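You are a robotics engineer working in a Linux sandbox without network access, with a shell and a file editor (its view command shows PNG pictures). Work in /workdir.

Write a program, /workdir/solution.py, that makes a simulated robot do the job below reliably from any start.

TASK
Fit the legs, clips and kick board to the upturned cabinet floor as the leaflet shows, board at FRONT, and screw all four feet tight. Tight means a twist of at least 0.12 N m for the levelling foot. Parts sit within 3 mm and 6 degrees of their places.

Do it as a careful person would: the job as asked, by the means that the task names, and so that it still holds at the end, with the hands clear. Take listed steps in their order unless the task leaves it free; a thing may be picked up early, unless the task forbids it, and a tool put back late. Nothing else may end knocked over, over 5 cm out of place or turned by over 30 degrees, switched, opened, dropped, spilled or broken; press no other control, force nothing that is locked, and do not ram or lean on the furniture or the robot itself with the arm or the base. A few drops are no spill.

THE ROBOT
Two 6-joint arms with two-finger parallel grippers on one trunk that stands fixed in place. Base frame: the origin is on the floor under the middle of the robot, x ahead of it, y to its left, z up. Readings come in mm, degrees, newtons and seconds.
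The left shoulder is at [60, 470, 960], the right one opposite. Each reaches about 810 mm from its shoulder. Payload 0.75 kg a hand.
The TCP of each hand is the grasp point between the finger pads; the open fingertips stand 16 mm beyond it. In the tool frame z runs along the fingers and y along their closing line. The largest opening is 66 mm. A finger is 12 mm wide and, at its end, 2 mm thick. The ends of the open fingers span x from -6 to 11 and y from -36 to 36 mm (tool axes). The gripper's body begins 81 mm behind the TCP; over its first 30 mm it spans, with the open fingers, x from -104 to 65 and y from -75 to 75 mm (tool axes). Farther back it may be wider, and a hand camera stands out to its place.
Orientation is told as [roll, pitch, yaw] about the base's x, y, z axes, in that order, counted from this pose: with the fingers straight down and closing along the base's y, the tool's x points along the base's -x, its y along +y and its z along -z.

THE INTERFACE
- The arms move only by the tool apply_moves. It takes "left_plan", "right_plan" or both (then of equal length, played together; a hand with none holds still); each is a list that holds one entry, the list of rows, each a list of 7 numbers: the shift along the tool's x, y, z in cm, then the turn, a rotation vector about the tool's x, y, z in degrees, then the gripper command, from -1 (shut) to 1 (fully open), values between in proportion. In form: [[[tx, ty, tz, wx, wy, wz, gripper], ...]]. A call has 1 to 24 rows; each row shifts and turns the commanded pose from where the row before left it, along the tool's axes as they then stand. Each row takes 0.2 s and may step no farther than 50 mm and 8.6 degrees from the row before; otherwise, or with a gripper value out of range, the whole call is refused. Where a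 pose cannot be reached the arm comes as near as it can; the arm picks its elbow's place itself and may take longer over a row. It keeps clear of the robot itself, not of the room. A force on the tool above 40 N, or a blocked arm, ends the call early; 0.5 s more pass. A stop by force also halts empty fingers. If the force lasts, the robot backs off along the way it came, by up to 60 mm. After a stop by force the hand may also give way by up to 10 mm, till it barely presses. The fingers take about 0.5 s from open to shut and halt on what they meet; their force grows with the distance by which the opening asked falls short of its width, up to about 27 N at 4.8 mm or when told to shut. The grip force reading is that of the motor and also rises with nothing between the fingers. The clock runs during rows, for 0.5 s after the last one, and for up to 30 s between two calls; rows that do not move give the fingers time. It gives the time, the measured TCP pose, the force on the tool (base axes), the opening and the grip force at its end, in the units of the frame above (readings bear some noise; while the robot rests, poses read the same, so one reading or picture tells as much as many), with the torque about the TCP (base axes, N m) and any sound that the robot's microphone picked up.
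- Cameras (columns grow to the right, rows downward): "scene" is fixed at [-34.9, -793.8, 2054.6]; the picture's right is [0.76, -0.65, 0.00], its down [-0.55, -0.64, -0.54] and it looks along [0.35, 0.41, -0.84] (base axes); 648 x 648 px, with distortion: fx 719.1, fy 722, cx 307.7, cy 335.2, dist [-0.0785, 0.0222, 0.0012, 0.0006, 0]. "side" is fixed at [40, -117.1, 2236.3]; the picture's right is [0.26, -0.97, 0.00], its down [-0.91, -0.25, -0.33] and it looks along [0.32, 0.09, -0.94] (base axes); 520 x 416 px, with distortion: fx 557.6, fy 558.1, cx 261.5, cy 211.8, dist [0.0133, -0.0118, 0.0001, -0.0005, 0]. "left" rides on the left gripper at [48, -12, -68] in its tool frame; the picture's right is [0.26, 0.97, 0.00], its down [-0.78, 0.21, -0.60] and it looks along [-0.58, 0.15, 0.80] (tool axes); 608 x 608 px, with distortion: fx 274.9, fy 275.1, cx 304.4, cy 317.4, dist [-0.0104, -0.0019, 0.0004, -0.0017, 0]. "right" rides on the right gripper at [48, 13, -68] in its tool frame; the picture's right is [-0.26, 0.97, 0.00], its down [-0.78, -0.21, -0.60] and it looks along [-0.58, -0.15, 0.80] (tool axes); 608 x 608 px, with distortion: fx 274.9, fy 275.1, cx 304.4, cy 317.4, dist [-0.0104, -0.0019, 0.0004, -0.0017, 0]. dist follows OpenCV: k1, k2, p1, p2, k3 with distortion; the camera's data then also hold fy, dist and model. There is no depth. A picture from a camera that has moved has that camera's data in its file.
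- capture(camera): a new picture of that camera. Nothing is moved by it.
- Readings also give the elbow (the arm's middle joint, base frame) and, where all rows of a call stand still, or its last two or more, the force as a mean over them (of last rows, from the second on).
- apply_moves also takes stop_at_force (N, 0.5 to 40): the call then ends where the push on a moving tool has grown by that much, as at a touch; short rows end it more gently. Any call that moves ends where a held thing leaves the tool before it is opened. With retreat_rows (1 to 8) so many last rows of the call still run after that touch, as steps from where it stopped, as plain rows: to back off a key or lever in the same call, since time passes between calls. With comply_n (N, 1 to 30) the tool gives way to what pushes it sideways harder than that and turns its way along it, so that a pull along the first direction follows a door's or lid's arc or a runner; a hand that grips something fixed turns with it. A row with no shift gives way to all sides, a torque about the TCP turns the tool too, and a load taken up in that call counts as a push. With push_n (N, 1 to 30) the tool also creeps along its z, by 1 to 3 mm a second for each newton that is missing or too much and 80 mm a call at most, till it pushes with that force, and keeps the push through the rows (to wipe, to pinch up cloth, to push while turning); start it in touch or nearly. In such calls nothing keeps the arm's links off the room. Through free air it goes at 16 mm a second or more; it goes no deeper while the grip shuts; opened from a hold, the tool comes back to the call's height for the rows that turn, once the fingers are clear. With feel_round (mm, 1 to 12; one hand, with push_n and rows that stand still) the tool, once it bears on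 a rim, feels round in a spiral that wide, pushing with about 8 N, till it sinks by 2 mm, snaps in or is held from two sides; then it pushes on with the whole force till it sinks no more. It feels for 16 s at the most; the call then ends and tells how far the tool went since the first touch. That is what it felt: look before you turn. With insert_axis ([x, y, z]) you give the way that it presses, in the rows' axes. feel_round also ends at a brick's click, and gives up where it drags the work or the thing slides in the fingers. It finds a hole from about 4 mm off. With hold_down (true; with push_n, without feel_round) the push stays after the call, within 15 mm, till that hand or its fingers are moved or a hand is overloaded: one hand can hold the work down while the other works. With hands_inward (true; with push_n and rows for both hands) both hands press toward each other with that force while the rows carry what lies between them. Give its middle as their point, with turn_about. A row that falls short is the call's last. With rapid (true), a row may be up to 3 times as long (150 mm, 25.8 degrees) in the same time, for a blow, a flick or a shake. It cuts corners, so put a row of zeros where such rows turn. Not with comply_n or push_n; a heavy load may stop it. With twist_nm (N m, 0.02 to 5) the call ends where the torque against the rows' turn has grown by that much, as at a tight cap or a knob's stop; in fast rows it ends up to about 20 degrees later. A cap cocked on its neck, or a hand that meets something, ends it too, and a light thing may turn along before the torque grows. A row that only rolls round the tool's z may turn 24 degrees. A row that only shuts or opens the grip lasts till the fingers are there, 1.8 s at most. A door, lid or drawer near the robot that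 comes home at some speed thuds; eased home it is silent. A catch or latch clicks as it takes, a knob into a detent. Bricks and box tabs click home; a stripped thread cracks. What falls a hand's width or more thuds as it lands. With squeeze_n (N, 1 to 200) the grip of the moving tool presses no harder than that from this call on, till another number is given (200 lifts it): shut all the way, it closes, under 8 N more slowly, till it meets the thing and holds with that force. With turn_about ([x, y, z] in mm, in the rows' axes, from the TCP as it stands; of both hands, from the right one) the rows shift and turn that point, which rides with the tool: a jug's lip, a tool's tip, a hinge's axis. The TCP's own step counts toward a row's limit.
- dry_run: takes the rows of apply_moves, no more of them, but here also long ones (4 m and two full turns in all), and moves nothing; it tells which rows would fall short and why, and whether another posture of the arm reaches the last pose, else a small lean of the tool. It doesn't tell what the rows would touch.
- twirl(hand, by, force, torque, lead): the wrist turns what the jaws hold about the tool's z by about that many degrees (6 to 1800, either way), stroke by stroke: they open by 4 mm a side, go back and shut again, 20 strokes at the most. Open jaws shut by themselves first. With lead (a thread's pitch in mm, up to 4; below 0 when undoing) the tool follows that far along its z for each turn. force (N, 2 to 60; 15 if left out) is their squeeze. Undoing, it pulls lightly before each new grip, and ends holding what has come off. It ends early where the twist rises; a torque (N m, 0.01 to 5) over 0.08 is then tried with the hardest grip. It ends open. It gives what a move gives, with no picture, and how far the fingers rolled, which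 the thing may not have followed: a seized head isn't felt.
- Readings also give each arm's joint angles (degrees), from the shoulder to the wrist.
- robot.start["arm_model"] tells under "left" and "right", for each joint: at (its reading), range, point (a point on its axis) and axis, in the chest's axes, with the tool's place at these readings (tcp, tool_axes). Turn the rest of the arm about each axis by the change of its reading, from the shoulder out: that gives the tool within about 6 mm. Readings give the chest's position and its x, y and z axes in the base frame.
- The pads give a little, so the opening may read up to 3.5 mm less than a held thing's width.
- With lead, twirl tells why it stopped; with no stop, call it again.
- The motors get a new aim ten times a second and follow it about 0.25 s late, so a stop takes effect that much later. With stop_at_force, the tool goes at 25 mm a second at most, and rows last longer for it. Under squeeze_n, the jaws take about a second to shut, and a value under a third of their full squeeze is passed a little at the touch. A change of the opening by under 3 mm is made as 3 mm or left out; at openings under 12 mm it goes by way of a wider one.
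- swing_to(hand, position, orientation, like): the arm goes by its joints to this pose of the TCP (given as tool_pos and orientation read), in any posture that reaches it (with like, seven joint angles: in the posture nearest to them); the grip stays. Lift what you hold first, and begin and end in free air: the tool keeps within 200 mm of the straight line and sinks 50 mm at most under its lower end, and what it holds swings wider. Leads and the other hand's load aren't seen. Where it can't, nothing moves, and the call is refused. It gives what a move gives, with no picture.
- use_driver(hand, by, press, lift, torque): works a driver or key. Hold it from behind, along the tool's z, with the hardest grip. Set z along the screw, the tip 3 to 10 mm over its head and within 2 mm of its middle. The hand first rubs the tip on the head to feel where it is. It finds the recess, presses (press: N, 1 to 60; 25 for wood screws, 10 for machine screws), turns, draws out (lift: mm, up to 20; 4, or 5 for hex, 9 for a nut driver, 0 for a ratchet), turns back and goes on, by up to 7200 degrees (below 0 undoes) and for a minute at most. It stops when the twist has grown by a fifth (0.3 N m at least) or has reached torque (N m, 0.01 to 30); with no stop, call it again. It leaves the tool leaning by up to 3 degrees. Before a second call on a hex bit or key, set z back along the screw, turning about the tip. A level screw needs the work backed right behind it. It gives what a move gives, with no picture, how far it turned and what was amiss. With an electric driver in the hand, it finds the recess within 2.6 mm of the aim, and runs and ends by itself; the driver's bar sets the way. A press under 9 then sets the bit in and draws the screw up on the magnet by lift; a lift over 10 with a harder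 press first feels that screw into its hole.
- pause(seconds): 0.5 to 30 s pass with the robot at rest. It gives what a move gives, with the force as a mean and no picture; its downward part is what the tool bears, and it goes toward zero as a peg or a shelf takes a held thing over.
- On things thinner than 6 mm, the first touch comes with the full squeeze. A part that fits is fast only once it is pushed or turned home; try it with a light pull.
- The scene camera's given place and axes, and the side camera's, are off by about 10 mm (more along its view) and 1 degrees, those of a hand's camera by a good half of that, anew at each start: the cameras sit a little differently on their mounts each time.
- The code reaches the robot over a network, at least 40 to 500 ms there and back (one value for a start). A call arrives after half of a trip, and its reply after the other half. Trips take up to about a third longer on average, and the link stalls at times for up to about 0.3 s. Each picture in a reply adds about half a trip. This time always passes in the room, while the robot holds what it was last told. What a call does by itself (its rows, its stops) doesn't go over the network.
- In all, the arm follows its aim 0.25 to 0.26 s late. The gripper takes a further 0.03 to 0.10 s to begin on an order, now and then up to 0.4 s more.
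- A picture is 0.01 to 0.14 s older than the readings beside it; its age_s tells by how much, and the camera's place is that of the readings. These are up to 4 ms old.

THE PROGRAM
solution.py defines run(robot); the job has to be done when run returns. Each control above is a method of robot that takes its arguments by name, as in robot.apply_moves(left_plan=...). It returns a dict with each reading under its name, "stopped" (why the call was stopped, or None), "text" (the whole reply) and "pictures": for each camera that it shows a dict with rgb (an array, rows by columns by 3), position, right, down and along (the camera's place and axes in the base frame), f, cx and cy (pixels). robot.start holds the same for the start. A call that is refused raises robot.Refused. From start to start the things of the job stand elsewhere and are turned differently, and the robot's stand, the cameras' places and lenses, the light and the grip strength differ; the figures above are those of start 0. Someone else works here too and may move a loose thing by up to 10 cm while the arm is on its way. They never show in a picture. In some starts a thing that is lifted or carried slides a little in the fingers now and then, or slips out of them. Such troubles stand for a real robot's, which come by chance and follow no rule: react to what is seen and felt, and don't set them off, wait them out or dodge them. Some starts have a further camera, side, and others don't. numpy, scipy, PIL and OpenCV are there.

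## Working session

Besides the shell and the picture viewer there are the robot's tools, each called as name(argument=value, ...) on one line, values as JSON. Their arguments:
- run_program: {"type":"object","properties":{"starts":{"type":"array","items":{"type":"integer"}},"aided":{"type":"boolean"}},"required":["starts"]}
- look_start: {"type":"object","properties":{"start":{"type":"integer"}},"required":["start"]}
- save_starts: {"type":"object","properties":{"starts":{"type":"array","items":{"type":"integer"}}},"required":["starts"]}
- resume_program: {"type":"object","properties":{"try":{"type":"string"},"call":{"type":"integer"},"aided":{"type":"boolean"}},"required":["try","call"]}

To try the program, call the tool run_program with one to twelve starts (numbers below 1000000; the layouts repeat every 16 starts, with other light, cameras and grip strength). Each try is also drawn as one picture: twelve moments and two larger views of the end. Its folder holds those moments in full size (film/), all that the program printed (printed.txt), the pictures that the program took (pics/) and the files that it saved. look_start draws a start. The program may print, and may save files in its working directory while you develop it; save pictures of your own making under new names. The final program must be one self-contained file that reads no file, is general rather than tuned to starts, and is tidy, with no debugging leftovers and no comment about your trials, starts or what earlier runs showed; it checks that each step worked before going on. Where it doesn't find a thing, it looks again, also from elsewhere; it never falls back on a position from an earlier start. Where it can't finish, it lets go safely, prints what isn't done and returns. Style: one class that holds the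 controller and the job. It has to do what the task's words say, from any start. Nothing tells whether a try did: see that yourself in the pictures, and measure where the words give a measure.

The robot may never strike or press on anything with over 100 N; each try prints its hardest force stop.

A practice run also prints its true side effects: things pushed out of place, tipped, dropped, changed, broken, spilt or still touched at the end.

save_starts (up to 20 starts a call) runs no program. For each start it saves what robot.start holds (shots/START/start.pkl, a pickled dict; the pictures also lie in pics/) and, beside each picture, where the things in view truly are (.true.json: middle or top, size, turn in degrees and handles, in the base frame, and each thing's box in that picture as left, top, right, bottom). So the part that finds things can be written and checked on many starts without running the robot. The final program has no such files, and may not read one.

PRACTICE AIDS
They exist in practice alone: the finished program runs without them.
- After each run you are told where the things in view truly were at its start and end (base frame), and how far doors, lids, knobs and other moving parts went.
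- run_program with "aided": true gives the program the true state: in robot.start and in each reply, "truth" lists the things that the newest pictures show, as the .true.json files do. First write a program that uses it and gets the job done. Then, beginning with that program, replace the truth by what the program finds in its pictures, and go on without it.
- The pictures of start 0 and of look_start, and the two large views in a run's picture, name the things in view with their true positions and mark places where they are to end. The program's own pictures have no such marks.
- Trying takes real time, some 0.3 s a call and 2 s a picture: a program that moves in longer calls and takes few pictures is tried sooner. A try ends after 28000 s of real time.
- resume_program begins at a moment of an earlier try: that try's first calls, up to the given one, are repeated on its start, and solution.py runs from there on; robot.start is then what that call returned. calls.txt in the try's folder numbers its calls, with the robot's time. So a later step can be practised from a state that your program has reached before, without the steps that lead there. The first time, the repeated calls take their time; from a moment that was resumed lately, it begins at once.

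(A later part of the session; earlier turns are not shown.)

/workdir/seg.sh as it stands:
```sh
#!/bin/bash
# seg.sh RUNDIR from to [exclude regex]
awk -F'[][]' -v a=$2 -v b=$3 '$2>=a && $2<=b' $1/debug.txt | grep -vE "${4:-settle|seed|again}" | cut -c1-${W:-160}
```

run_program(starts=[1002,1004,1005,1006,1011,1019,1020,1021,1022,1023,1024,1026], aided=true)

```text
start 1002: the program ran to its end; ended at 1800 s after 730 calls; force stops 0; side effects: none; picture: runs/036_start1002/film.png
truly, at the start (base frame, mm): cabinet floor panel middle [538.0, 47.0, 769.0], turned -87.0 degrees; cabinet leg middle [372.0, -175.0, 793.0], turned -85.0 degrees; cabinet leg middle [420.0, -250.0, 793.0], turned -95.0 degrees; cabinet leg middle [435.0, -176.0, 793.0], turned -89.0 degrees; cabinet leg middle [513.0, -153.0, 793.0], turned -84.0 degrees; kick board clip middle [388.0, 358.0, 757.0], turned -82.0 degrees; kick board clip middle [514.0, 345.0, 757.0], turned -77.0 degrees; oak kick board middle [497.0, 251.0, 804.0], turned -179.0 degrees; levelling foot middle [580.0, -149.0, 768.0], turned -86.0 degrees; levelling foot middle [584.0, -264.0, 768.0], turned -102.0 degrees; levelling foot middle [710.0, -157.0, 768.0], turned -83.0 degrees; levelling foot middle [663.0, -235.0, 768.0], turned -96.0 degrees; board rest middle [497.0, 257.0, 763.0], turned -179.0 degrees
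truly, at the end (base frame, mm): cabinet floor panel middle [538.0, 47.0, 769.0], turned -87.0 degrees; cabinet leg middle [620.0, 157.0, 815.0], turned 3.0 degrees; cabinet leg middle [632.0, -53.0, 815.0], turned -87.0 degrees; cabinet leg middle [474.0, 148.0, 815.0], turned 4.0 degrees; cabinet leg middle [486.0, -61.0, 815.0], turned -86.0 degrees; kick board clip middle [462.0, 147.0, 799.0], turned -86.0 degrees; kick board clip middle [475.0, -62.0, 799.0], turned -85.0 degrees; oak kick board middle [434.0, 41.0, 814.0], turned -87.0 degrees; levelling foot middle [474.0, 148.0, 850.0], turned -109.0 degrees; levelling foot middle [620.0, 157.0, 850.0], turned -120.0 degrees; levelling foot middle [486.0, -61.0, 850.0], turned -89.0 degrees; levelling foot middle [632.0, -53.0, 850.0], turned -103.0 degrees; bearing ring middle [430.0, 475.0, 754.0], turned -90.0 degrees; bearing ring middle [430.0, 560.0, 754.0], turned -90.0 degrees; cartridge nut middle [520.0, 475.0, 759.0], turned -90.0 degrees; faucet cartridge middle [518.0, 560.0, 782.0], turned -90.0 degrees
Setback with the front board: the front board does not sit right.
All parts are in place and all feet are tight.
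calls 730 time 1799.5 undone [] failures 2

start 1004: the program ran to its end; ended at 1781 s after 714 calls; force stops 4, the hardest at 40 N; side effects: none; picture: runs/036_start1004/film.png
truly, at the start (base frame, mm): cabinet floor panel middle [537.0, -12.0, 769.0], turned -96.0 degrees; cabinet leg middle [393.0, -227.0, 793.0], turned -88.0 degrees; cabinet leg middle [410.0, -300.0, 793.0], turned -107.0 degrees; cabinet leg middle [507.0, -220.0, 793.0], turned -93.0 degrees; cabinet leg middle [488.0, -299.0, 793.0], turned -106.0 degrees; kick board clip middle [444.0, 298.0, 757.0], turned -76.0 degrees; kick board clip middle [629.0, 334.0, 757.0], turned -118.0 degrees; oak kick board middle [528.0, 196.0, 804.0], turned 177.0 degrees; levelling foot middle [597.0, -223.0, 768.0], turned -89.0 degrees; levelling foot middle [593.0, -322.0, 768.0], turned -92.0 degrees; levelling foot middle [671.0, -217.0, 768.0], turned -85.0 degrees; levelling foot middle [668.0, -313.0, 768.0], turned -111.0 degrees; board rest middle [528.0, 203.0, 763.0], turned 177.0 degrees
truly, at the end (base frame, mm): cabinet floor panel middle [534.0, -14.0, 769.0], turned -97.0 degrees; cabinet leg middle [634.0, 80.0, 815.0], turned -8.0 degrees; cabinet leg middle [609.0, -129.0, 815.0], turned -97.0 degrees; cabinet leg middle [464.0, -111.0, 815.0], turned -97.0 degrees; cabinet leg middle [489.0, 97.0, 815.0], turned -97.0 degrees; kick board clip middle [478.0, 99.0, 799.0], turned -96.0 degrees; kick board clip middle [452.0, -111.0, 799.0], turned -96.0 degrees; oak kick board middle [430.0, -2.0, 814.0], turned -97.0 degrees; levelling foot middle [489.0, 97.0, 850.0], turned -95.0 degrees; levelling foot middle [634.0, 80.0, 850.0], turned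 -98.0 degrees; levelling foot middle [464.0, -111.0, 850.0], turned -105.0 degrees; levelling foot middle [609.0, -129.0, 850.0], turned -98.0 degrees; bearing ring middle [430.0, 425.0, 754.0], turned -90.0 degrees; bearing ring middle [430.0, 510.0, 754.0], turned -90.0 degrees; faucet cartridge middle [518.0, 510.0, 782.0], turned -90.0 degrees; cartridge nut middle [520.0, 425.0, 759.0], turned -90.0 degrees
All parts are in place and all feet are tight.
calls 714 time 1781.3 undone [] failures 0

start 1005: the program ran to its end; ended at 1877 s after 760 calls; force stops 0; side effects: none; picture: runs/036_start1005/film.png
truly, at the start (base frame, mm): cabinet floor panel middle [514.0, -11.0, 769.0], turned -93.0 degrees; cabinet leg middle [414.0, -215.0, 793.0], turned -61.0 degrees; cabinet leg middle [415.0, -318.0, 793.0], turned -85.0 degrees; cabinet leg middle [511.0, -211.0, 793.0], turned -85.0 degrees; cabinet leg middle [499.0, -329.0, 793.0], turned -85.0 degrees; kick board clip middle [449.0, 323.0, 757.0], turned -68.0 degrees; kick board clip middle [605.0, 306.0, 757.0], turned -107.0 degrees; oak kick board middle [571.0, 218.0, 804.0], turned -178.0 degrees; levelling foot middle [582.0, -219.0, 768.0], turned -92.0 degrees; levelling foot middle [587.0, -295.0, 768.0], turned -99.0 degrees; levelling foot middle [669.0, -221.0, 768.0], turned -89.0 degrees; levelling foot middle [744.0, -282.0, 768.0], turned -70.0 degrees; board rest middle [571.0, 224.0, 763.0], turned -178.0 degrees; bearing ring middle [430.0, 425.0, 754.0], turned -90.0 degrees
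truly, at the end (base frame, mm): cabinet floor panel middle [513.0, -11.0, 769.0], turned -92.0 degrees; cabinet leg middle [605.0, 91.0, 815.0], turned -2.0 degrees; cabinet leg middle [460.0, 97.0, 815.0], turned -91.0 degrees; cabinet leg middle [597.0, -119.0, 815.0], turned -94.0 degrees; cabinet leg middle [451.0, -113.0, 815.0], turned -2.0 degrees; kick board clip middle [449.0, 98.0, 799.0], turned -94.0 degrees; kick board clip middle [439.0, -112.0, 799.0], turned -94.0 degrees; oak kick board middle [410.0, -6.0, 814.0], turned -93.0 degrees; levelling foot middle [597.0, -119.0, 850.0], turned -85.0 degrees; levelling foot middle [605.0, 91.0, 850.0], turned -90.0 degrees; levelling foot middle [460.0, 97.0, 850.0], turned -82.0 degrees; levelling foot middle [451.0, -113.0, 850.0], turned -72.0 degrees; bearing ring middle [430.0, 425.0, 754.0], turned -90.0 degrees; bearing ring middle [430.0, 510.0, 754.0], turned -90.0 degrees; faucet cartridge middle [518.0, 510.0, 782.0], turned -90.0 degrees; cartridge nut middle [520.0, 425.0, 759.0], turned -90.0 degrees
Setback with the front board: the front board does not sit right.
Setback with the front board: the front board does not sit right.
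All parts are in place and all feet are tight.
calls 760 time 1877.1 undone [] failures 3

start 1006: the program ran to its end; ended at 719 s after 270 calls; force stops 0; side effects: none; picture: runs/036_start1006/film.png
truly, at the start (base frame, mm): cabinet floor panel middle [591.0, -64.0, 769.0], turned -86.0 degrees; cabinet leg middle [445.0, -265.0, 793.0], turned -84.0 degrees; cabinet leg middle [426.0, -331.0, 793.0], turned -99.0 degrees; cabinet leg middle [550.0, -268.0, 793.0], turned -89.0 degrees; cabinet leg middle [503.0, -340.0, 793.0], turned -108.0 degrees; kick board clip middle [488.0, 273.0, 757.0], turned -78.0 degrees; kick board clip middle [590.0, 287.0, 757.0], turned -87.0 degrees; oak kick board middle [572.0, 153.0, 804.0], turned 167.0 degrees; levelling foot middle [639.0, -276.0, 768.0], turned -99.0 degrees; levelling foot middle [637.0, -375.0, 768.0], turned -90.0 degrees; levelling foot middle [734.0, -265.0, 768.0], turned -80.0 degrees; levelling foot middle [726.0, -347.0, 768.0], turned -73.0 degrees; board rest middle [574.0, 159.0, 763.0], turned 167.0 degrees; bearing ring middle [480.0, 375.0, 754.0], turned -90.0 degrees; cartridge nut middle [570.0, 375.0, 759.0], turned -90.0 degrees; bearing ring middle [480.0, 460.0, 754.0], turned -90.0 degrees
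truly, at the end (base frame, mm): cabinet floor panel middle [591.0, -64.0, 769.0], turned -86.0 degrees; cabinet leg middle [686.0, -162.0, 815.0], turned -85.0 degrees; cabinet leg middle [630.0, -11.0, 787.0], turned -121.0 degrees; cabinet leg middle [525.0, 36.0, 815.0], turned -86.0 degrees; cabinet leg middle [671.0, 47.0, 815.0], turned -86.0 degrees; kick board clip middle [488.0, 273.0, 757.0], turned -78.0 degrees; kick board clip middle [590.0, 287.0, 757.0], turned -87.0 degrees; oak kick board middle [572.0, 153.0, 804.0], turned 167.0 degrees; levelling foot middle [639.0, -276.0, 768.0], turned -99.0 degrees; levelling foot middle [637.0, -375.0, 768.0], turned -90.0 degrees; levelling foot middle [734.0, -265.0, 768.0], turned -80.0 degrees; levelling foot middle [726.0, -347.0, 768.0], turned -73.0 degrees; bearing ring middle [480.0, 460.0, 754.0], turned -90.0 degrees; bearing ring middle [480.0, 375.0, 754.0], turned -90.0 degrees; faucet cartridge middle [568.0, 460.0, 782.0], turned -90.0 degrees; cartridge nut middle [570.0, 375.0, 759.0], turned -90.0 degrees
Setback with the rear left leg: a leg slipped out of the fingers.
Setback with the front right leg: no leg can be brought to its place.
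Setback with the front right leg: no leg can be brought to its place.
Setback with the front right leg: no leg can be brought to its place.
Setback with the front right leg: no leg can be brought to its place.
Setback with the front right leg: no leg can be brought to its place.
Setback with the front right leg: no leg can be brought to its place.
Setback with the front right leg: no leg can be brought to its place.
Setback with the front right leg: no leg can be brought to its place.
Setback with the front right leg: no leg can be brought to its place.
Gave up: too many setbacks with the front right leg.
Not done: front right leg, front right clip, front left clip, front board, rear left foot, rear right foot, front left foot, front right foot.
calls 270 time 718.4 undone ['front right leg', 'front right clip', 'front left clip', 'front board', 'rear left foot', 'rear right foot', 'front left foot', 'front right foot'] failures 10

start 1011: the program ran to its end; ended at 2173 s after 868 calls; force stops 0; side effects: none; picture: runs/036_start1011/film.png
truly, at the start (base frame, mm): cabinet floor panel middle [567.0, 49.0, 769.0], turned -88.0 degrees; cabinet leg middle [386.0, -143.0, 793.0], turned -56.0 degrees; cabinet leg middle [381.0, -237.0, 793.0], turned -82.0 degrees; cabinet leg middle [465.0, -161.0, 793.0], turned -108.0 degrees; cabinet leg middle [476.0, -265.0, 793.0], turned -87.0 degrees; kick board clip middle [472.0, 397.0, 757.0], turned -65.0 degrees; kick board clip middle [602.0, 375.0, 757.0], turned -91.0 degrees; oak kick board middle [494.0, 253.0, 804.0], turned -173.0 degrees; levelling foot middle [560.0, -162.0, 768.0], turned -75.0 degrees; levelling foot middle [566.0, -266.0, 768.0], turned -81.0 degrees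; levelling foot middle [656.0, -176.0, 768.0], turned -92.0 degrees; levelling foot middle [700.0, -262.0, 768.0], turned -77.0 degrees; board rest middle [493.0, 260.0, 763.0], turned -173.0 degrees; bearing ring middle [430.0, 475.0, 754.0], turned -90.0 degrees
truly, at the end (base frame, mm): cabinet floor panel middle [566.0, 49.0, 769.0], turned -88.0 degrees; cabinet leg middle [651.0, 157.0, 815.0], turned 2.0 degrees; cabinet leg middle [657.0, -53.0, 815.0], turned 1.0 degrees; cabinet leg middle [505.0, 152.0, 815.0], turned 2.0 degrees; cabinet leg middle [511.0, -58.0, 815.0], turned -89.0 degrees; kick board clip middle [493.0, 151.0, 799.0], turned -87.0 degrees; kick board clip middle [499.0, -58.0, 799.0], turned -88.0 degrees; oak kick board middle [461.0, 45.0, 814.0], turned -88.0 degrees; levelling foot middle [651.0, 157.0, 850.0], turned -64.0 degrees; levelling foot middle [657.0, -53.0, 850.0], turned -90.0 degrees; levelling foot middle [505.0, 152.0, 850.0], turned -86.0 degrees; levelling foot middle [511.0, -58.0, 850.0], turned -68.0 degrees; bearing ring middle [430.0, 475.0, 754.0], turned -90.0 degrees; bearing ring middle [430.0, 560.0, 754.0], turned -90.0 degrees; cartridge nut middle [520.0, 475.0, 759.0], turned -90.0 degrees; faucet cartridge middle [518.0, 560.0, 782.0], turned -90.0 degrees
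Setback with the rear left foot: a foot is not where it was.
All parts are in place and all feet are tight.
calls 868 time 2173.3 undone [] failures 1

start 1019: the program ran to its end; ended at 1905 s after 765 calls; force stops 0; side effects: none; picture: runs/036_start1019/film.png
truly, at the start (base frame, mm): cabinet floor panel middle [520.0, -9.0, 769.0], turned -87.0 degrees; cabinet leg middle [407.0, -224.0, 793.0], turned -86.0 degrees; cabinet leg middle [417.0, -328.0, 793.0], turned -92.0 degrees; cabinet leg middle [479.0, -208.0, 793.0], turned -94.0 degrees; cabinet leg middle [508.0, -304.0, 793.0], turned -107.0 degrees; kick board clip middle [419.0, 286.0, 757.0], turned -97.0 degrees; kick board clip middle [560.0, 321.0, 757.0], turned -59.0 degrees; oak kick board middle [565.0, 208.0, 804.0], turned -174.0 degrees; levelling foot middle [574.0, -209.0, 768.0], turned -88.0 degrees; levelling foot middle [578.0, -320.0, 768.0], turned -89.0 degrees; levelling foot middle [695.0, -209.0, 768.0], turned -83.0 degrees; levelling foot middle [722.0, -295.0, 768.0], turned -61.0 degrees; board rest middle [565.0, 214.0, 763.0], turned -174.0 degrees; bearing ring middle [430.0, 425.0, 754.0], turned -90.0 degrees; cartridge nut middle [520.0, 425.0, 759.0], turned -90.0 degrees
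truly, at the end (base frame, mm): cabinet floor panel middle [520.0, -10.0, 769.0], turned -87.0 degrees; cabinet leg middle [602.0, 100.0, 815.0], turned 3.0 degrees; cabinet leg middle [456.0, 92.0, 815.0], turned -87.0 degrees; cabinet leg middle [613.0, -110.0, 815.0], turned -88.0 degrees; cabinet leg middle [467.0, -118.0, 815.0], turned -87.0 degrees; kick board clip middle [445.0, 91.0, 799.0], turned -85.0 degrees; kick board clip middle [455.0, -119.0, 799.0], turned -86.0 degrees; oak kick board middle [415.0, -15.0, 814.0], turned -87.0 degrees; levelling foot middle [602.0, 100.0, 850.0], turned -49.0 degrees; levelling foot middle [613.0, -110.0, 850.0], turned -91.0 degrees; levelling foot middle [467.0, -118.0, 850.0], turned -98.0 degrees; levelling foot middle [456.0, 92.0, 850.0], turned -38.0 degrees; bearing ring middle [430.0, 425.0, 754.0], turned -90.0 degrees; bearing ring middle [430.0, 510.0, 754.0], turned -90.0 degrees; faucet cartridge middle [518.0, 510.0, 782.0], turned -90.0 degrees; cartridge nut middle [520.0, 425.0, 759.0], turned -90.0 degrees
Setback with the front right clip: the front right clip does not sit right.
All parts are in place and all feet are tight.
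calls 765 time 1904.8 undone [] failures 2

start 1020: the program ran to its end; ended at 1754 s after 713 calls; force stops 11, the hardest at 40 N; side effects: none; picture: runs/036_start1020/film.png
truly, at the start (base frame, mm): cabinet floor panel middle [537.0, -12.0, 769.0], turned -96.0 degrees; cabinet leg middle [393.0, -227.0, 793.0], turned -88.0 degrees; cabinet leg middle [410.0, -299.0, 793.0], turned -107.0 degrees; cabinet leg middle [507.0, -220.0, 793.0], turned -93.0 degrees; cabinet leg middle [488.0, -299.0, 793.0], turned -106.0 degrees; kick board clip middle [444.0, 298.0, 757.0], turned -76.0 degrees; kick board clip middle [629.0, 334.0, 757.0], turned -118.0 degrees; oak kick board middle [528.0, 196.0, 804.0], turned 177.0 degrees; levelling foot middle [597.0, -223.0, 768.0], turned -89.0 degrees; levelling foot middle [593.0, -322.0, 768.0], turned -92.0 degrees; levelling foot middle [671.0, -217.0, 768.0], turned -85.0 degrees; levelling foot middle [668.0, -313.0, 768.0], turned -111.0 degrees; board rest middle [528.0, 203.0, 763.0], turned 177.0 degrees; bearing ring middle [430.0, 425.0, 754.0], turned -90.0 degrees; cartridge nut middle [520.0, 425.0, 759.0], turned -90.0 degrees
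truly, at the end (base frame, mm): cabinet floor panel middle [535.0, -14.0, 769.0], turned -96.0 degrees; cabinet leg middle [466.0, -112.0, 815.0], turned -96.0 degrees; cabinet leg middle [634.0, 81.0, 815.0], turned -96.0 degrees; cabinet leg middle [489.0, 97.0, 815.0], turned -96.0 degrees; cabinet leg middle [611.0, -127.0, 815.0], turned -97.0 degrees; kick board clip middle [478.0, 98.0, 799.0], turned -95.0 degrees; kick board clip middle [454.0, -111.0, 799.0], turned -95.0 degrees; oak kick board middle [431.0, -3.0, 814.0], turned -97.0 degrees; levelling foot middle [489.0, 97.0, 850.0], turned -95.0 degrees; levelling foot middle [634.0, 81.0, 850.0], turned -96.0 degrees; levelling foot middle [466.0, -112.0, 850.0], turned -101.0 degrees; levelling foot middle [611.0, -127.0, 850.0], turned -97.0 degrees; bearing ring middle [430.0, 425.0, 754.0], turned -90.0 degrees; bearing ring middle [430.0, 510.0, 754.0], turned -90.0 degrees; faucet cartridge middle [518.0, 510.0, 782.0], turned -90.0 degrees; cartridge nut middle [520.0, 425.0, 759.0], turned -90.0 degrees
All parts are in place and all feet are tight.
calls 713 time 1754.3 undone [] failures 0

start 1021: the program ran to its end; ended at 1760 s after 757 calls; force stops 0; side effects: none; picture: runs/036_start1021/film.png
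truly, at the start (base frame, mm): cabinet floor panel middle [514.0, -11.0, 769.0], turned -93.0 degrees; cabinet leg middle [414.0, -215.0, 793.0], turned -61.0 degrees; cabinet leg middle [415.0, -318.0, 793.0], turned -85.0 degrees; cabinet leg middle [511.0, -211.0, 793.0], turned -85.0 degrees; cabinet leg middle [499.0, -329.0, 793.0], turned -85.0 degrees; kick board clip middle [449.0, 323.0, 757.0], turned -68.0 degrees; kick board clip middle [605.0, 306.0, 757.0], turned -107.0 degrees; oak kick board middle [571.0, 218.0, 804.0], turned -178.0 degrees; levelling foot middle [582.0, -219.0, 768.0], turned -92.0 degrees; levelling foot middle [587.0, -295.0, 768.0], turned -99.0 degrees; levelling foot middle [669.0, -221.0, 768.0], turned -89.0 degrees; levelling foot middle [744.0, -282.0, 768.0], turned -70.0 degrees; board rest middle [571.0, 224.0, 763.0], turned -178.0 degrees; bearing ring middle [430.0, 425.0, 754.0], turned -90.0 degrees; cartridge nut middle [520.0, 425.0, 759.0], turned -90.0 degrees; bearing ring middle [430.0, 510.0, 754.0], turned -90.0 degrees
truly, at the end (base frame, mm): cabinet floor panel middle [513.0, -11.0, 769.0], turned -93.0 degrees; cabinet leg middle [606.0, 89.0, 815.0], turned -3.0 degrees; cabinet leg middle [460.0, 96.0, 815.0], turned -93.0 degrees; cabinet leg middle [596.0, -120.0, 815.0], turned -93.0 degrees; cabinet leg middle [450.0, -113.0, 815.0], turned -2.0 degrees; kick board clip middle [449.0, 97.0, 799.0], turned -94.0 degrees; kick board clip middle [438.0, -113.0, 799.0], turned -95.0 degrees; oak kick board middle [409.0, -6.0, 814.0], turned -93.0 degrees; levelling foot middle [596.0, -120.0, 850.0], turned -91.0 degrees; levelling foot middle [606.0, 89.0, 850.0], turned -92.0 degrees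; levelling foot middle [460.0, 96.0, 850.0], turned -91.0 degrees; levelling foot middle [450.0, -113.0, 850.0], turned -65.0 degrees; bearing ring middle [430.0, 425.0, 754.0], turned -90.0 degrees; bearing ring middle [430.0, 510.0, 754.0], turned -90.0 degrees; faucet cartridge middle [518.0, 510.0, 782.0], turned -90.0 degrees; cartridge nut middle [520.0, 425.0, 759.0], turned -90.0 degrees
Setback with the front board: the front board does not sit right.
All parts are in place and all feet are tight.
calls 757 time 1759.5 undone [] failures 2

start 1022: the program ran to its end; ended at 2283 s after 889 calls; force stops 0; side effects: none; picture: runs/036_start1022/film.png
truly, at the start (base frame, mm): cabinet floor panel middle [591.0, -64.0, 769.0], turned -86.0 degrees; cabinet leg middle [445.0, -265.0, 793.0], turned -84.0 degrees; cabinet leg middle [426.0, -331.0, 793.0], turned -99.0 degrees; cabinet leg middle [550.0, -268.0, 793.0], turned -89.0 degrees; cabinet leg middle [503.0, -340.0, 793.0], turned -107.0 degrees; kick board clip middle [488.0, 273.0, 757.0], turned -78.0 degrees; kick board clip middle [590.0, 287.0, 757.0], turned -87.0 degrees; oak kick board middle [572.0, 153.0, 804.0], turned 167.0 degrees; levelling foot middle [639.0, -276.0, 768.0], turned -99.0 degrees; levelling foot middle [637.0, -375.0, 768.0], turned -90.0 degrees; levelling foot middle [734.0, -265.0, 768.0], turned -80.0 degrees; levelling foot middle [726.0, -347.0, 768.0], turned -73.0 degrees; board rest middle [574.0, 159.0, 763.0], turned 167.0 degrees; bearing ring middle [480.0, 375.0, 754.0], turned -90.0 degrees
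truly, at the end (base frame, mm): cabinet floor panel middle [590.0, -65.0, 769.0], turned -86.0 degrees; cabinet leg middle [685.0, -163.0, 815.0], turned -86.0 degrees; cabinet leg middle [670.0, 46.0, 815.0], turned -86.0 degrees; cabinet leg middle [539.0, -173.0, 815.0], turned -85.0 degrees; cabinet leg middle [524.0, 36.0, 815.0], turned -87.0 degrees; kick board clip middle [513.0, 35.0, 799.0], turned -84.0 degrees; kick board clip middle [527.0, -175.0, 799.0], turned -83.0 degrees; oak kick board middle [486.0, -73.0, 814.0], turned -86.0 degrees; levelling foot middle [685.0, -163.0, 850.0], turned -113.0 degrees; levelling foot middle [670.0, 46.0, 850.0], turned -93.0 degrees; levelling foot middle [539.0, -173.0, 850.0], turned -87.0 degrees; levelling foot middle [524.0, 36.0, 850.0], turned -49.0 degrees; bearing ring middle [480.0, 460.0, 754.0], turned -90.0 degrees; bearing ring middle [480.0, 375.0, 754.0], turned -90.0 degrees; faucet cartridge middle [568.0, 460.0, 782.0], turned -90.0 degrees; cartridge nut middle [570.0, 375.0, 759.0], turned -90.0 degrees
Setback with the front right clip: a clip is not where it was.
Setback with the front board: the front board does not sit right.
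Setback with the front board: the front board does not sit right.
All parts are in place and all feet are tight.
calls 889 time 2283.2 undone [] failures 3

start 1023: the program ran to its end; ended at 2366 s after 900 calls; force stops 2, the hardest at 40 N; side effects: none; picture: runs/036_start1023/film.png
truly, at the start (base frame, mm): cabinet floor panel middle [494.0, -3.0, 769.0], turned -84.0 degrees; cabinet leg middle [377.0, -204.0, 793.0], turned -96.0 degrees; cabinet leg middle [420.0, -282.0, 793.0], turned -125.0 degrees; cabinet leg middle [506.0, -210.0, 793.0], turned -85.0 degrees; cabinet leg middle [501.0, -299.0, 793.0], turned -110.0 degrees; kick board clip middle [427.0, 314.0, 757.0], turned -96.0 degrees; kick board clip middle [554.0, 322.0, 757.0], turned -108.0 degrees; oak kick board middle [502.0, 205.0, 804.0], turned 175.0 degrees; levelling foot middle [591.0, -228.0, 768.0], turned -82.0 degrees; levelling foot middle [586.0, -303.0, 768.0], turned -91.0 degrees; levelling foot middle [674.0, -229.0, 768.0], turned -89.0 degrees; levelling foot middle [754.0, -303.0, 768.0], turned -81.0 degrees; board rest middle [503.0, 212.0, 763.0], turned 175.0 degrees; bearing ring middle [430.0, 425.0, 754.0], turned -90.0 degrees; cartridge nut middle [520.0, 425.0, 759.0], turned -90.0 degrees
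truly, at the end (base frame, mm): cabinet floor panel middle [493.0, -4.0, 769.0], turned -84.0 degrees; cabinet leg middle [447.0, -114.0, 815.0], turned -84.0 degrees; cabinet leg middle [570.0, 109.0, 815.0], turned -84.0 degrees; cabinet leg middle [425.0, 95.0, 815.0], turned -84.0 degrees; cabinet leg middle [592.0, -99.0, 815.0], turned -84.0 degrees; kick board clip middle [414.0, 94.0, 799.0], turned -85.0 degrees; kick board clip middle [436.0, -115.0, 799.0], turned -85.0 degrees; oak kick board middle [434.0, 29.0, 801.0], turned 176.0 degrees; levelling foot middle [591.0, -228.0, 768.0], turned -82.0 degrees; levelling foot middle [586.0, -303.0, 768.0], turned -91.0 degrees; levelling foot middle [674.0, -229.0, 768.0], turned -89.0 degrees; levelling foot middle [754.0, -303.0, 768.0], turned -81.0 degrees; bearing ring middle [430.0, 425.0, 754.0], turned -90.0 degrees; bearing ring middle [430.0, 510.0, 754.0], turned -90.0 degrees; faucet cartridge middle [518.0, 510.0, 782.0], turned -90.0 degrees; cartridge nut middle [520.0, 425.0, 759.0], turned -90.0 degrees
Setback with the front board: a board is not where it was.
Setback with the front board: no board can be brought to its place.
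Setback with the front board: no board can be brought to its place.
Setback with the front board: no board can be brought to its place.
Setback with the front board: no board can be brought to its place.
Setback with the front board: no board can be brought to its place.
Setback with the front board: no board can be brought to its place.
Setback with the front board: no board can be brought to its place.
Setback with the front board: no board can be brought to its place.
Gave up: too many setbacks with the front board.
Not done: front board, rear left foot, rear right foot, front left foot, front right foot.
calls 900 time 2366.2 undone ['front board', 'rear left foot', 'rear right foot', 'front left foot', 'front right foot'] failures 9

start 1024: the program ran to its end; ended at 2274 s after 881 calls; force stops 0; side effects: none; picture: runs/036_start1024/film.png
truly, at the start (base frame, mm): cabinet floor panel middle [559.0, -23.0, 769.0], turned -92.0 degrees; cabinet leg middle [375.0, -182.0, 793.0], turned -89.0 degrees; cabinet leg middle [414.0, -253.0, 793.0], turned -71.0 degrees; cabinet leg middle [507.0, -218.0, 793.0], turned -86.0 degrees; cabinet leg middle [500.0, -291.0, 793.0], turned -103.0 degrees; kick board clip middle [498.0, 341.0, 757.0], turned -118.0 degrees; kick board clip middle [616.0, 315.0, 757.0], turned -62.0 degrees; oak kick board middle [499.0, 194.0, 804.0], turned 165.0 degrees; levelling foot middle [588.0, -225.0, 768.0], turned -110.0 degrees; levelling foot middle [593.0, -304.0, 768.0], turned -95.0 degrees; levelling foot middle [694.0, -227.0, 768.0], turned -84.0 degrees; levelling foot middle [702.0, -318.0, 768.0], turned -82.0 degrees; board rest middle [500.0, 201.0, 763.0], turned 165.0 degrees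; bearing ring middle [430.0, 425.0, 754.0], turned -90.0 degrees
truly, at the end (base frame, mm): cabinet floor panel middle [558.0, -23.0, 769.0], turned -92.0 degrees; cabinet leg middle [497.0, -126.0, 815.0], turned -92.0 degrees; cabinet leg middle [643.0, -131.0, 815.0], turned -92.0 degrees; cabinet leg middle [503.0, 83.0, 815.0], turned -92.0 degrees; cabinet leg middle [649.0, 79.0, 815.0], turned -92.0 degrees; kick board clip middle [486.0, -126.0, 799.0], turned -92.0 degrees; kick board clip middle [491.0, 84.0, 799.0], turned -92.0 degrees; oak kick board middle [441.0, -19.0, 814.0], turned 88.0 degrees; levelling foot middle [649.0, 79.0, 850.0], turned -121.0 degrees; levelling foot middle [503.0, 83.0, 850.0], turned -126.0 degrees; levelling foot middle [497.0, -126.0, 850.0], turned -97.0 degrees; levelling foot middle [643.0, -131.0, 850.0], turned -67.0 degrees; bearing ring middle [430.0, 425.0, 754.0], turned -90.0 degrees; bearing ring middle [430.0, 510.0, 754.0], turned -90.0 degrees; faucet cartridge middle [518.0, 510.0, 782.0], turned -90.0 degrees; cartridge nut middle [520.0, 425.0, 759.0], turned -90.0 degrees
Setback with the front board: the front board does not sit right.
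Setback with the front board: the front board does not sit right.
Setback with the front board: the front board does not sit right.
All parts are in place and all feet are tight.
calls 881 time 2274.1 undone [] failures 3

start 1026: the program ran to its end; ended at 2065 s after 704 calls; force stops 0; side effects: none; picture: runs/036_start1026/film.png
truly, at the start (base frame, mm): cabinet floor panel middle [537.0, -7.0, 769.0], turned -95.0 degrees; cabinet leg middle [406.0, -221.0, 793.0], turned -78.0 degrees; cabinet leg middle [425.0, -313.0, 793.0], turned -106.0 degrees; cabinet leg middle [488.0, -209.0, 793.0], turned -80.0 degrees; cabinet leg middle [497.0, -289.0, 793.0], turned -104.0 degrees; kick board clip middle [484.0, 350.0, 757.0], turned -115.0 degrees; kick board clip middle [585.0, 307.0, 757.0], turned -94.0 degrees; oak kick board middle [526.0, 220.0, 804.0], turned 180.0 degrees; levelling foot middle [566.0, -222.0, 768.0], turned -87.0 degrees; levelling foot middle [586.0, -298.0, 768.0], turned -99.0 degrees; levelling foot middle [642.0, -216.0, 768.0], turned -65.0 degrees; levelling foot middle [671.0, -297.0, 768.0], turned -85.0 degrees; board rest middle [526.0, 226.0, 763.0], turned 180.0 degrees; bearing ring middle [430.0, 425.0, 754.0], turned -90.0 degrees
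truly, at the end (base frame, mm): cabinet floor panel middle [535.0, -8.0, 769.0], turned -95.0 degrees; cabinet leg middle [631.0, 89.0, 815.0], turned -5.0 degrees; cabinet leg middle [613.0, -121.0, 815.0], turned -95.0 degrees; cabinet leg middle [468.0, -108.0, 815.0], turned -6.0 degrees; cabinet leg middle [486.0, 101.0, 815.0], turned -95.0 degrees; kick board clip middle [456.0, -107.0, 799.0], turned -95.0 degrees; kick board clip middle [475.0, 102.0, 799.0], turned -94.0 degrees; oak kick board middle [432.0, 0.0, 814.0], turned -95.0 degrees; levelling foot middle [613.0, -121.0, 850.0], turned -71.0 degrees; levelling foot middle [631.0, 89.0, 850.0], turned -106.0 degrees; levelling foot middle [468.0, -108.0, 850.0], turned -92.0 degrees; levelling foot middle [486.0, 101.0, 850.0], turned -83.0 degrees; bearing ring middle [430.0, 425.0, 754.0], turned -90.0 degrees; bearing ring middle [430.0, 510.0, 754.0], turned -90.0 degrees; faucet cartridge middle [518.0, 510.0, 782.0], turned -90.0 degrees; cartridge nut middle [520.0, 425.0, 759.0], turned -90.0 degrees
Setback with the front board: the front board does not sit right.
All parts are in place and all feet are tight.
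calls 704 time 2064.9 undone [] failures 1
```

```bash
cd /workdir; for s in 1002 1005 1021 1022 1024 1026 1004 1011 1019 1020; do echo "== $s"; grep -E 'offset front (board|left clip|right clip)|SETBACK' runs/036_start$s/debug.txt | cut -c1-110; done | head -120; cat dev/truthlog.py
```

```text
== 1002
[173]    offset front right clip [ 0.81 -0.01  0.96 -0.62 -1.37  0.21] 0.93 97
[204]    offset front left clip [ 0.18 -0.14  0.61  0.17 -1.3   0.26] 0.87 111
[240]    offset front right clip [ 0.71 -0.53  0.    0.09 -0.32  1.49] 0.9 61
[240]    offset front left clip [ 0.7   0.19  0.1  -0.28  0.15  2.66] 0.96 57
[240]    offset front board [ 2.08 -2.3  -0.02 -0.01  0.07 -0.25] 0.91 128
[240] SETBACK the front board does not sit right
[261]    offset front right clip [ 0.06 -0.62  0.01  0.21 -0.1   0.52] 0.94 32
[261]    offset front left clip [ 0.01  0.28  0.02 -0.18  0.02  1.98] 0.98 59
[261]    offset front board [-0.35 -1.04  0.02  0.04  0.03  0.01] 0.87 119
[706]    offset front board [-0.08 -1.73  0.02 -0.01  0.06  0.09] 0.92 132
[729]    offset front board [ 0.37  0.03  0.06 -0.01  0.06 -0.03] 0.83 125
== 1005
[192]    offset front right clip [-0.04 -0.65  0.52 -0.8  -0.25 -0.29] 0.9 98
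[224]    offset front left clip [ 0.65 -0.11  0.39 -0.15 -1.12  0.21] 0.85 109
[258]    offset front right clip [-0.14 -0.97  0.06 -0.05 -0.2   2.14] 0.97 65
[258]    offset front left clip [ 0.02 -0.11  0.06  0.01 -0.07  3.3 ] 0.98 55
[258]    offset front board [ 0.07 -2.47  0.06  0.01  0.03 -0.07] 0.96 131
[258] SETBACK the front board does not sit right
[281]    offset front right clip [ 0.12 -0.82  0.05  0.18 -0.2   0.56] 0.97 63
[281]    offset front left clip [0.2  0.15 0.07 0.02 0.06 1.93] 0.96 54
[281]    offset front board [ 0.69 -1.31  0.06  0.02  0.05 -0.08] 0.95 130
[713]    offset front board [ 0.5  -1.97  0.02  0.02 -0.02  0.01] 0.93 160
[736]    offset front board [ 1.46  1.66  0.01  0.03  0.08 -0.15] 0.93 126
[736] SETBACK the front board does not sit right
[759]    offset front board [ 1.22  0.99  0.05  0.06  0.06 -0.23] 0.86 125
== 1021
[223]    offset front right clip [ 0.32 -0.49  0.53  0.12  0.17 -0.04] 0.98 99
[248]    offset front left clip [ 0.3   0.59  0.71 -0.91 -0.09  0.09] 0.82 113
[286]    offset front right clip [-0.59 -0.58  0.1  -0.04 -0.04  1.08] 0.96 74
[286]    offset front left clip [-0.66  0.62  0.12 -0.41 -0.09  3.06] 0.96 75
[286]    offset front board [-1.01 -1.36  0.01 -0.03  0.01  0.01] 0.95 172
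[711]    offset front board [ 0.09 -1.74 -0.03  0.02  0.02 -0.43] 0.92 163
[735]    offset front board [ 1.49  2.23  0.01  0.01  0.07 -0.16] 0.89 158
[735] SETBACK the front board does not sit right
[756]    offset front board [ 0.37  0.37  0.02  0.02  0.02 -0.1 ] 0.94 161
== 1022
[192] SETBACK a clip is not where it was
[228]    offset front right clip [ 0.23 -0.21  0.79  1.34 -0.2  -0.03] 0.81 108
[260]    offset front left clip [ 0.59 -0.    0.64 -0.75 -0.92  0.12] 0.89 105
[317]    offset front right clip [ 0.2  -0.48  0.05  0.55 -0.28  0.09] 0.97 0
[317]    offset front left clip [ 0.68 -0.32  0.07 -0.2   0.06  0.23] 0.96 51
[317]    offset front board [ 2.27 -1.2  -0.   -0.02  0.01 -0.04] 0.92 108
[317] SETBACK the front board does not sit right
[343]    offset front right clip [-0.24 -0.7   0.04  0.34  0.02  1.35] 0.98 55
[343]    offset front left clip [ 0.06 -0.17 -0.   -0.11  0.23  2.1 ] 1.0 57
[343]    offset front board [-0.37 -2.15 -0.07 -0.02  0.   -0.11] 0.85 226
[343] SETBACK the front board does not sit right
[369]    offset front right clip [-0.53 -0.51 -0.03  0.27  0.1   0.62] 0.95 43
[369]    offset front left clip [-0.73  0.16  0.02 -0.01 -0.04  1.44] 0.96 56
[369]    offset front board [-0.99 -1.26 -0.07 -0.03  0.02 -0.01] 0.82 231
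[888]    offset front board [ 0.56 -0.23 -0.03 -0.01 -0.   -0.36] 0.96 101
== 1024
[232]    offset front right clip [ 0.09  0.39  0.91  1.07 -0.26 -0.21] 0.82 112
[268]    offset front left clip [ 0.33 -0.23  0.36 -0.59 -0.8   0.12] 0.84 106
[307]    offset front right clip [ 0.77  0.1   0.    0.13 -0.12 -0.16] 0.97 95
[307]    offset front left clip [ 0.14 -0.17  0.16 -0.32  0.12 -0.5 ] 0.91 80
[307]    offset front board [-1.05 -4.83 -2.07  3.94  2.05 -0.43] 0.35 160
[307] SETBACK the front board does not sit right
[332]    offset front right clip [ 0.74 -0.01  0.03  0.14 -0.07 -0.48] 0.97 90
[332]    offset front left clip [ 0.21 -0.21  0.06 -0.27  0.25  0.09] 0.88 88
[332]    offset front board [ -0.64 -48.13   3.58   1.19   0.68  -0.3 ] 0.61 179
[332] SETBACK the front board does not sit right
[367]    offset front right clip [ 0.7  -0.02  0.01  0.16 -0.06 -0.5 ] 0.96 73
[367]    offset front left clip [ 0.2  -0.16  0.03 -0.08  0.25 -0.28] 1.0 64
[367]    offset front board [ 0.33 11.04  0.06 -0.06  0.04 -0.52] 0.75 165
[367] SETBACK the front board does not sit right
[403]    offset front right clip [ 0.73 -0.04  0.02  0.16  0.06 -0.74] 0.96 77
[403]    offset front left clip [ 0.24 -0.05  0.06 -0.2   0.31 -0.38] 0.94 66
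[403]    offset front board [ 1.    0.59 -0.08 -0.02  0.03 -0.  ] 0.74 163
[880]    offset front board [ 0.8   0.03 -0.08  0.    0.1   0.13] 0.66 170
== 1026
[187]    offset front right clip [ 0.07 -0.57  0.4   0.09  0.17  0.06] 0.95 98
[217]    offset front left clip [-0.29 -0.31  1.18 -1.28 -1.02 -0.17] 0.83 107
[251]    offset front right clip [-0.54 -0.83  0.06 -0.3  -0.03  2.33] 0.97 73
[251]    offset front left clip [ 0.09 -0.49  0.06 -0.46 -0.13  2.21] 0.96 55
[251]    offset front board [-0.19 -2.63  0.08 -0.01  0.07 -0.3 ] 0.92 265
[251] SETBACK the front board does not sit right
[273]    offset front right clip [-0.42 -0.66 -0.02 -0.09 -0.01  0.42] 0.97 71
[273]    offset front left clip [ 0.53 -0.3   0.07 -0.34  0.13  0.42] 0.97 67
[273]    offset front board [ 1.77 -0.52  0.04 -0.03  0.03 -0.44] 0.97 236
[703]    offset front board [ 1.26 -0.6   0.04  0.    0.09 -0.36] 0.82 250
== 1004
[185]    offset front right clip [ 0.26  0.02  0.6  -1.51  0.02  0.14] 0.91 91
[221]    offset front left clip [-0.32 -0.03  0.8  -0.44 -0.99  0.66] 0.84 107
[260]    offset front right clip [ 0.08 -0.05  0.1  -0.34  0.23  0.58] 0.96 75
[260]    offset front left clip [-0.28 -0.31  0.04 -0.38  0.18  0.46] 0.96 74
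[260]    offset front board [-0.11 -0.88  0.03 -0.    0.02 -0.06] 0.93 169
[713]    offset front board [-0.14 -1.51  0.    0.03 -0.01  0.1 ] 0.93 166
== 1011
[213]    offset front right clip [-0.29 -0.28  1.28 -1.01 -2.83 -0.66] 0.81 99
[245]    offset front left clip [ 0.16 -0.52  0.96 -0.28 -0.88 -0.16] 0.88 112
[283]    offset front right clip [ 0.48 -0.66  0.14 -0.07 -0.38 -0.47] 1.0 71
[283]    offset front left clip [-0.18 -0.26  0.14 -0.43 -0.17  0.67] 0.97 71
[283]    offset front board [-0.23 -0.87  0.07  0.   -0.02  0.11] 0.91 160
[286] SETBACK a foot is not where it was
[867]    offset front board [ 0.16 -1.36  0.04  0.01  0.03  0.22] 0.94 163
== 1019
[210]    offset front right clip [ 0.37  0.3   0.73  1.63 -0.07 -5.29] 0.85 107
[210] SETBACK the front right clip does not sit right
[225]    offset front right clip [-0.76 -0.48  0.94  0.87 -0.61  0.23] 0.85 116
[257]    offset front left clip [ 0.17  0.03  0.81 -0.1  -0.85  0.32] 0.83 109
[295]    offset front right clip [-1.01 -0.54  0.14  0.45 -0.1   1.18] 0.95 64
[295]    offset front left clip [-0.43  0.25  0.05 -0.01  0.05  2.14] 0.95 61
[295]    offset front board [-0.76 -1.34  0.07 -0.04 -0.   -0.18] 0.8 132
[743]    offset front board [-0.57 -1.74 -0.02  0.01 -0.   -0.33] 0.85 125
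[764]    offset front board [-0.04  0.1  -0.03  0.01  0.01 -0.38] 0.97 120
== 1020
[185]    offset front right clip [ 0.92 -0.45  0.24 -0.49 -0.07 -0.06] 0.92 96
[211]    offset front left clip [ 0.49 -0.24  0.04  0.19 -0.32  0.67] 0.81 94
[267]    offset front right clip [ 0.18 -0.56  0.07 -0.19  0.06 -0.24] 0.96 79
[267]    offset front left clip [ 0.16 -0.01  0.08 -0.43  0.19  0.62] 0.94 67
[267]    offset front board [-0.17 -0.48  0.07 -0.01 -0.01  0.03] 0.89 166
[712]    offset front board [ 0.52 -1.17  0.04 -0.    0.03 -0.2 ] 0.85 172

# ---- development: the true state of the front parts after each look
_look = Fitter.look
def look(self, arm, *a, **k):
    try: _look(self, arm, *a, **k)
    finally:
        if R.truth and self.board_step.thing or any(s.failures for s in self.steps):
            P = self.pose_of(self.panel); out = []
            for kind, T, tilt in true_things(R.truth or []):
                if kind in ('leg', 'clip', 'board') and (inv(P) @ T)[0, 3] < 0 and abs((inv(P) @ T)[1, 3]) < 150: out.append(f'{kind[0]}{"LR"[int((inv(P) @ T)[1, 3] < 0)]} z{T[2, 3] - 750:.0f} t{tilt}')
            log('      true', ' '.join(out), '| board', [untwist(inv(self.board_step.place) @ inv(P) @ self.pose_of(b)).round(1) for b in self.all_of('board')])
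Fitter.look = look
```

```bash
cd /workdir; cat dev/s12.py; grep -n "def true_things" -A25 dev/*.py | head -50; grep -n "limits=" solution_028.py
```

```text
"""board inspections replayed with the present source: estimate against the truth (old estimate in brackets)"""
exec(open('/workdir/dev/off.py').read())
import re
SHIFT=float(os.environ.get('SHIFT',0))
for run in sys.argv[1:]:
    try: lines=open(run+'/debug.txt').read().split('\n')
    except FileNotFoundError: continue
    if any('resumed' in l for l in lines): continue
    L=pickle.load(open(run+'/log.pkl','rb')); ns=[]; on=False
    for l in lines:
        if ' inspect ' in l: on=True
        elif on and '  look' in l: ns.append(int(l.split()[2])); on=False
        elif 'SETBACK' in l or 'CHECKPOINT' in l: ns=[]
        elif 'offset front board' in l and len(ns)>=2:
            old=l[l.rindex('['):]; ns=ns[-2:]; f=None; sh=[]
            try:
                for n in ns:
                    g,arm,view=before_look(run,n)
                    if f is None:
                        f=g
                        if SHIFT:
                            for t in [s.thing for s in f.steps if s.kind in ('clip','board')]:
                                if t.kind=='board': t.local=pose((0,SHIFT,0))@t.local
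                            f.pin=lambda b,f=f: (b.__setattr__('local',pose((0,-SHIFT,0))@b.local),Fitter.pin(f,b),b.__setattr__('local',pose((0,SHIFT,0))@b.local))
                    arm=f.arms[arm.side=='right']; f.study(arm,view,view.search); b=f.board_step.thing; sh.append(f'{b.share:.2f}/{b.points}')
            except Exception as e: print(run,ns,'ERR',repr(e)); ns=[]; continue
            tt=true_things(view.truth or []); P=[T for k,T,_ in tt if k=='panel']; B=[(T,tl) for k,T,tl in tt if k=='board']
            e=f.offset(f.board_step,b)[1]
            t=(inv(f.board_step.place)@inv(P[0])@B[0][0])[:3,3] if P and B else np.full(3,np.nan)
            if P: t[1]-=111*np.radians(wrapped(yaw_of(P[0])-yaw_of(f.pose_of(f.panel))))
            print(run[-13:],ns[0],'true %5.1f %5.1f %4.1f'%tuple(t),'new',' '.join('%5.1f'%v for v in e),' '.join(sh),'old',old,flush=True); ns=[]
dev/draw.py:3:def true_things(truth):
dev/draw.py-4-    out = []
dev/draw.py-5-    for t in truth:
dev/draw.py-6-        k = NAMES.get(t['name'])
dev/draw.py-7-        if k: out.append((k, upright(t['centre'], t['yaw'] + 90) @ pose(-np.array(TRUE_MIDDLE[k])), t.get('tilt', 0)))
dev/draw.py-8-    return out
dev/draw.py-9-def drawn(f, arm, view, scale=2, text=''):
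dev/draw.py-10-    im = (255 * (view.image[..., ::-1] / 255.) ** 0.7).astype(np.uint8)
dev/draw.py-11-    im = cv2.resize(im, None, fx=scale, fy=scale, interpolation=cv2.INTER_CUBIC)
dev/draw.py-12-    scene = f.scene(arm) + [('table', inv(f.camera(arm)) @ pose((0, 0, TABLE_Z)))]
dev/draw.py-13-    P = lambda p: tuple(np.round(((p + 0.5) * scale - 0.5) * 8).astype(int).tolist())
dev/draw.py-14-    for i in range(len(f.things)):
dev/draw.py-15-        o = contour(view, scene, i)
dev/draw.py-16-        if len(o.points) < 3: continue
dev/draw.py-17-        r = edge_rows(view, scene[i][1], o, 2); px = project(view, r.points)
dev/draw.py-18-        for p, ok in zip(px, r.fits):
dev/draw.py-19-            cv2.circle(im, P(p), 6, (0, 255, 0) if ok else (0, 0, 255), -1, cv2.LINE_AA, 3)
dev/draw.py-20-    cv2.putText(im, text, (5, 22), 0, 0.7, (0, 255, 255), 2)
dev/draw.py-21-    return im
dev/draw.py-22-
dev/draw.py-23-def lean_of(T):
dev/draw.py-24-    return np.degrees(np.arccos(np.clip(T[2, 2], -1, 1)))
410:                  catches=[(16, 0)], wiggle=7, push=5, slack=9, limits=(3, 3, 3, 6),
413:                   catches=[(66, 0), (40, 0)], wiggle=0, push=3, slack=12, limits=(2.8, 2.8, 2.5, 4.5),
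416:                    catches=[(38, 4), (10, 0)], wiggle=0.6, push=4, slack=6, limits=(3.4, 1.4, 2.5, 4),
419:                   catches=[(16, 0)], wiggle=0, push=1, slack=10, limits=(4, 4, 6, 9),
```

```bash
cd /workdir; W=190 ./seg.sh runs/036_start1024 268 310 'settle|seed' | cut -c1-190 | head -70
```

```text
[268]     again board 6.75 -2.4 -2.0 0.53
[268]   look 268 left 3.0s pa0:0.95/242 bo1:0.50/44 re2:0.80/84 cl4:0.84/106 le5:0.75/48 le6:0.78/36 le8:0.77/61
[268]    offset front left clip [ 0.33 -0.23  0.36 -0.59 -0.8   0.12] 0.84 106
[268] CHECKPOINT front_left_clip call 268 time 593.7
[268] plan front board [451.95 207.96 757.98] left 2.94 tilt 25.0 z 79.27 None
[270]     again board 6.75 4.0 -6.6 0.51
[270]   look 270 left 3.5s pa0:0.98/210 bo1:0.71/35 re2:0.78/99 cl4:0.97/119 le8:0.85/41
[270]    approach [-0.07 -0.18 -0.    0.01  0.    0.05] 40.0
[274]   look 274 left 0.7s pa0:0.81/172 bo1:0.83/12 re2:0.82/95 cl4:1.00/33
[280]    width 15.6 28.3
[282]   look 282 left 0.7s pa0:0.82/187 bo1H:1.00/11 re2:0.93/73 cl4:0.87/71 le8:0.97/29
[282]        in hand [  36.96    0.05   70.78 -113.15 -113.17   25.6 ]
[282]    like 1.49
[282] CHECKPOINT held_front_board call 282 time 623.9
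[285]   look 285 left 0.7s pa0:0.91/65 bo1H:0.85/20 le5:0.90/51 fo10:0.89/61 fo12:0.89/76
[285]        in hand [  36.77    0.04   70.75 -113.24 -113.21   25.47]
[287]   look 287 left 0.5s pa0:0.93/125 bo1H:0.77/22 le5:0.96/49 fo9:0.88/16 fo10:0.91/70
[287]        in hand [  36.71    0.04   70.75 -113.27 -113.23   25.42]
[289]   look 289 left 0.6s pa0:0.94/125 bo1H:0.86/22 le5:0.93/42 fo10:0.93/56
[289]        in hand [  36.69    0.03   70.74 -113.28 -113.23   25.41]
[292]    pressed [ 1.26 -6.31  0.56] [3.9, -5.7, 1.9]
[294]   look 294 left 0.5s pa0:0.94/95 bo1H:1.00/22 le5:0.77/30 fo10:0.87/23
[294]        in hand [  36.73    0.03   70.72 -113.25 -113.21   25.44]
[297]    pressed [ 1.18 -1.54  0.26] [-11.0, 10.5, 1.9]
[298]    pressed [ 1.16 -0.45  0.21] [6.0, -5.2, 0.9]
[301] inspect right 9.51
[304]     again board -12.2 0.6 -70.6 0.3
[304]     again board 18.3 0.6 -16.6 0.52
[304]   look 304 right 4.4s pa0:0.91/292 bo1:0.60/122 re2:0.80/130 cl3:0.88/84 cl4:0.90/70 le5:0.88/24 le7:0.83/72 le8:0.95/57 fo9:0.93/14
[304]       true lR z22 t0 lL z22 t0 cR z42 t0 cL z42 t0 bR z18 t0 | board [array([-0.5, -4.6, -2.2,  4.2,  1.7, -0.4])]
[304] inspect left 9.39
[307]     again board -15.9 -41.0 -81.0 0.25
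[307]     again board 31.8 -41.0 -77.2 0.35
[307]     again board 31.8 -41.0 -81.4 0.25
[307]     again board 31.8 -41.0 -36.0 0.37
[307]     again board 31.8 -41.0 -115.8 0.13
[307]     again board 23.85 -41.0 -23.0 0.47
[307]     again rest 6.75 -0.6 9.8 0.83
[307]   look 307 left 11.8s pa0:0.98/350 bo1:0.35/160 re2:0.83/42 cl3:0.97/95 cl4:0.91/80 le6:0.90/29 le7:0.91/43 le8:0.77/73 fo9:0.73/92 fo11:0.76/92
[307]       true lR z22 t0 lL z22 t0 cR z42 t0 cL z42 t0 bR z18 t0 | board [array([-1. , -4.8, -2. ,  4. ,  2.1, -0.4])]
[307]    offset front right clip [ 0.77  0.1   0.    0.13 -0.12 -0.16] 0.97 95
[307]    offset front left clip [ 0.14 -0.17  0.16 -0.32  0.12 -0.5 ] 0.91 80
[307]    offset front board [-1.05 -4.83 -2.07  3.94  2.05 -0.43] 0.35 160
[307] SETBACK the front board does not sit right
[309] plan front board [443.31 -32.42 765.97] right 2.55 tilt 15.0 z 78.78 None
```

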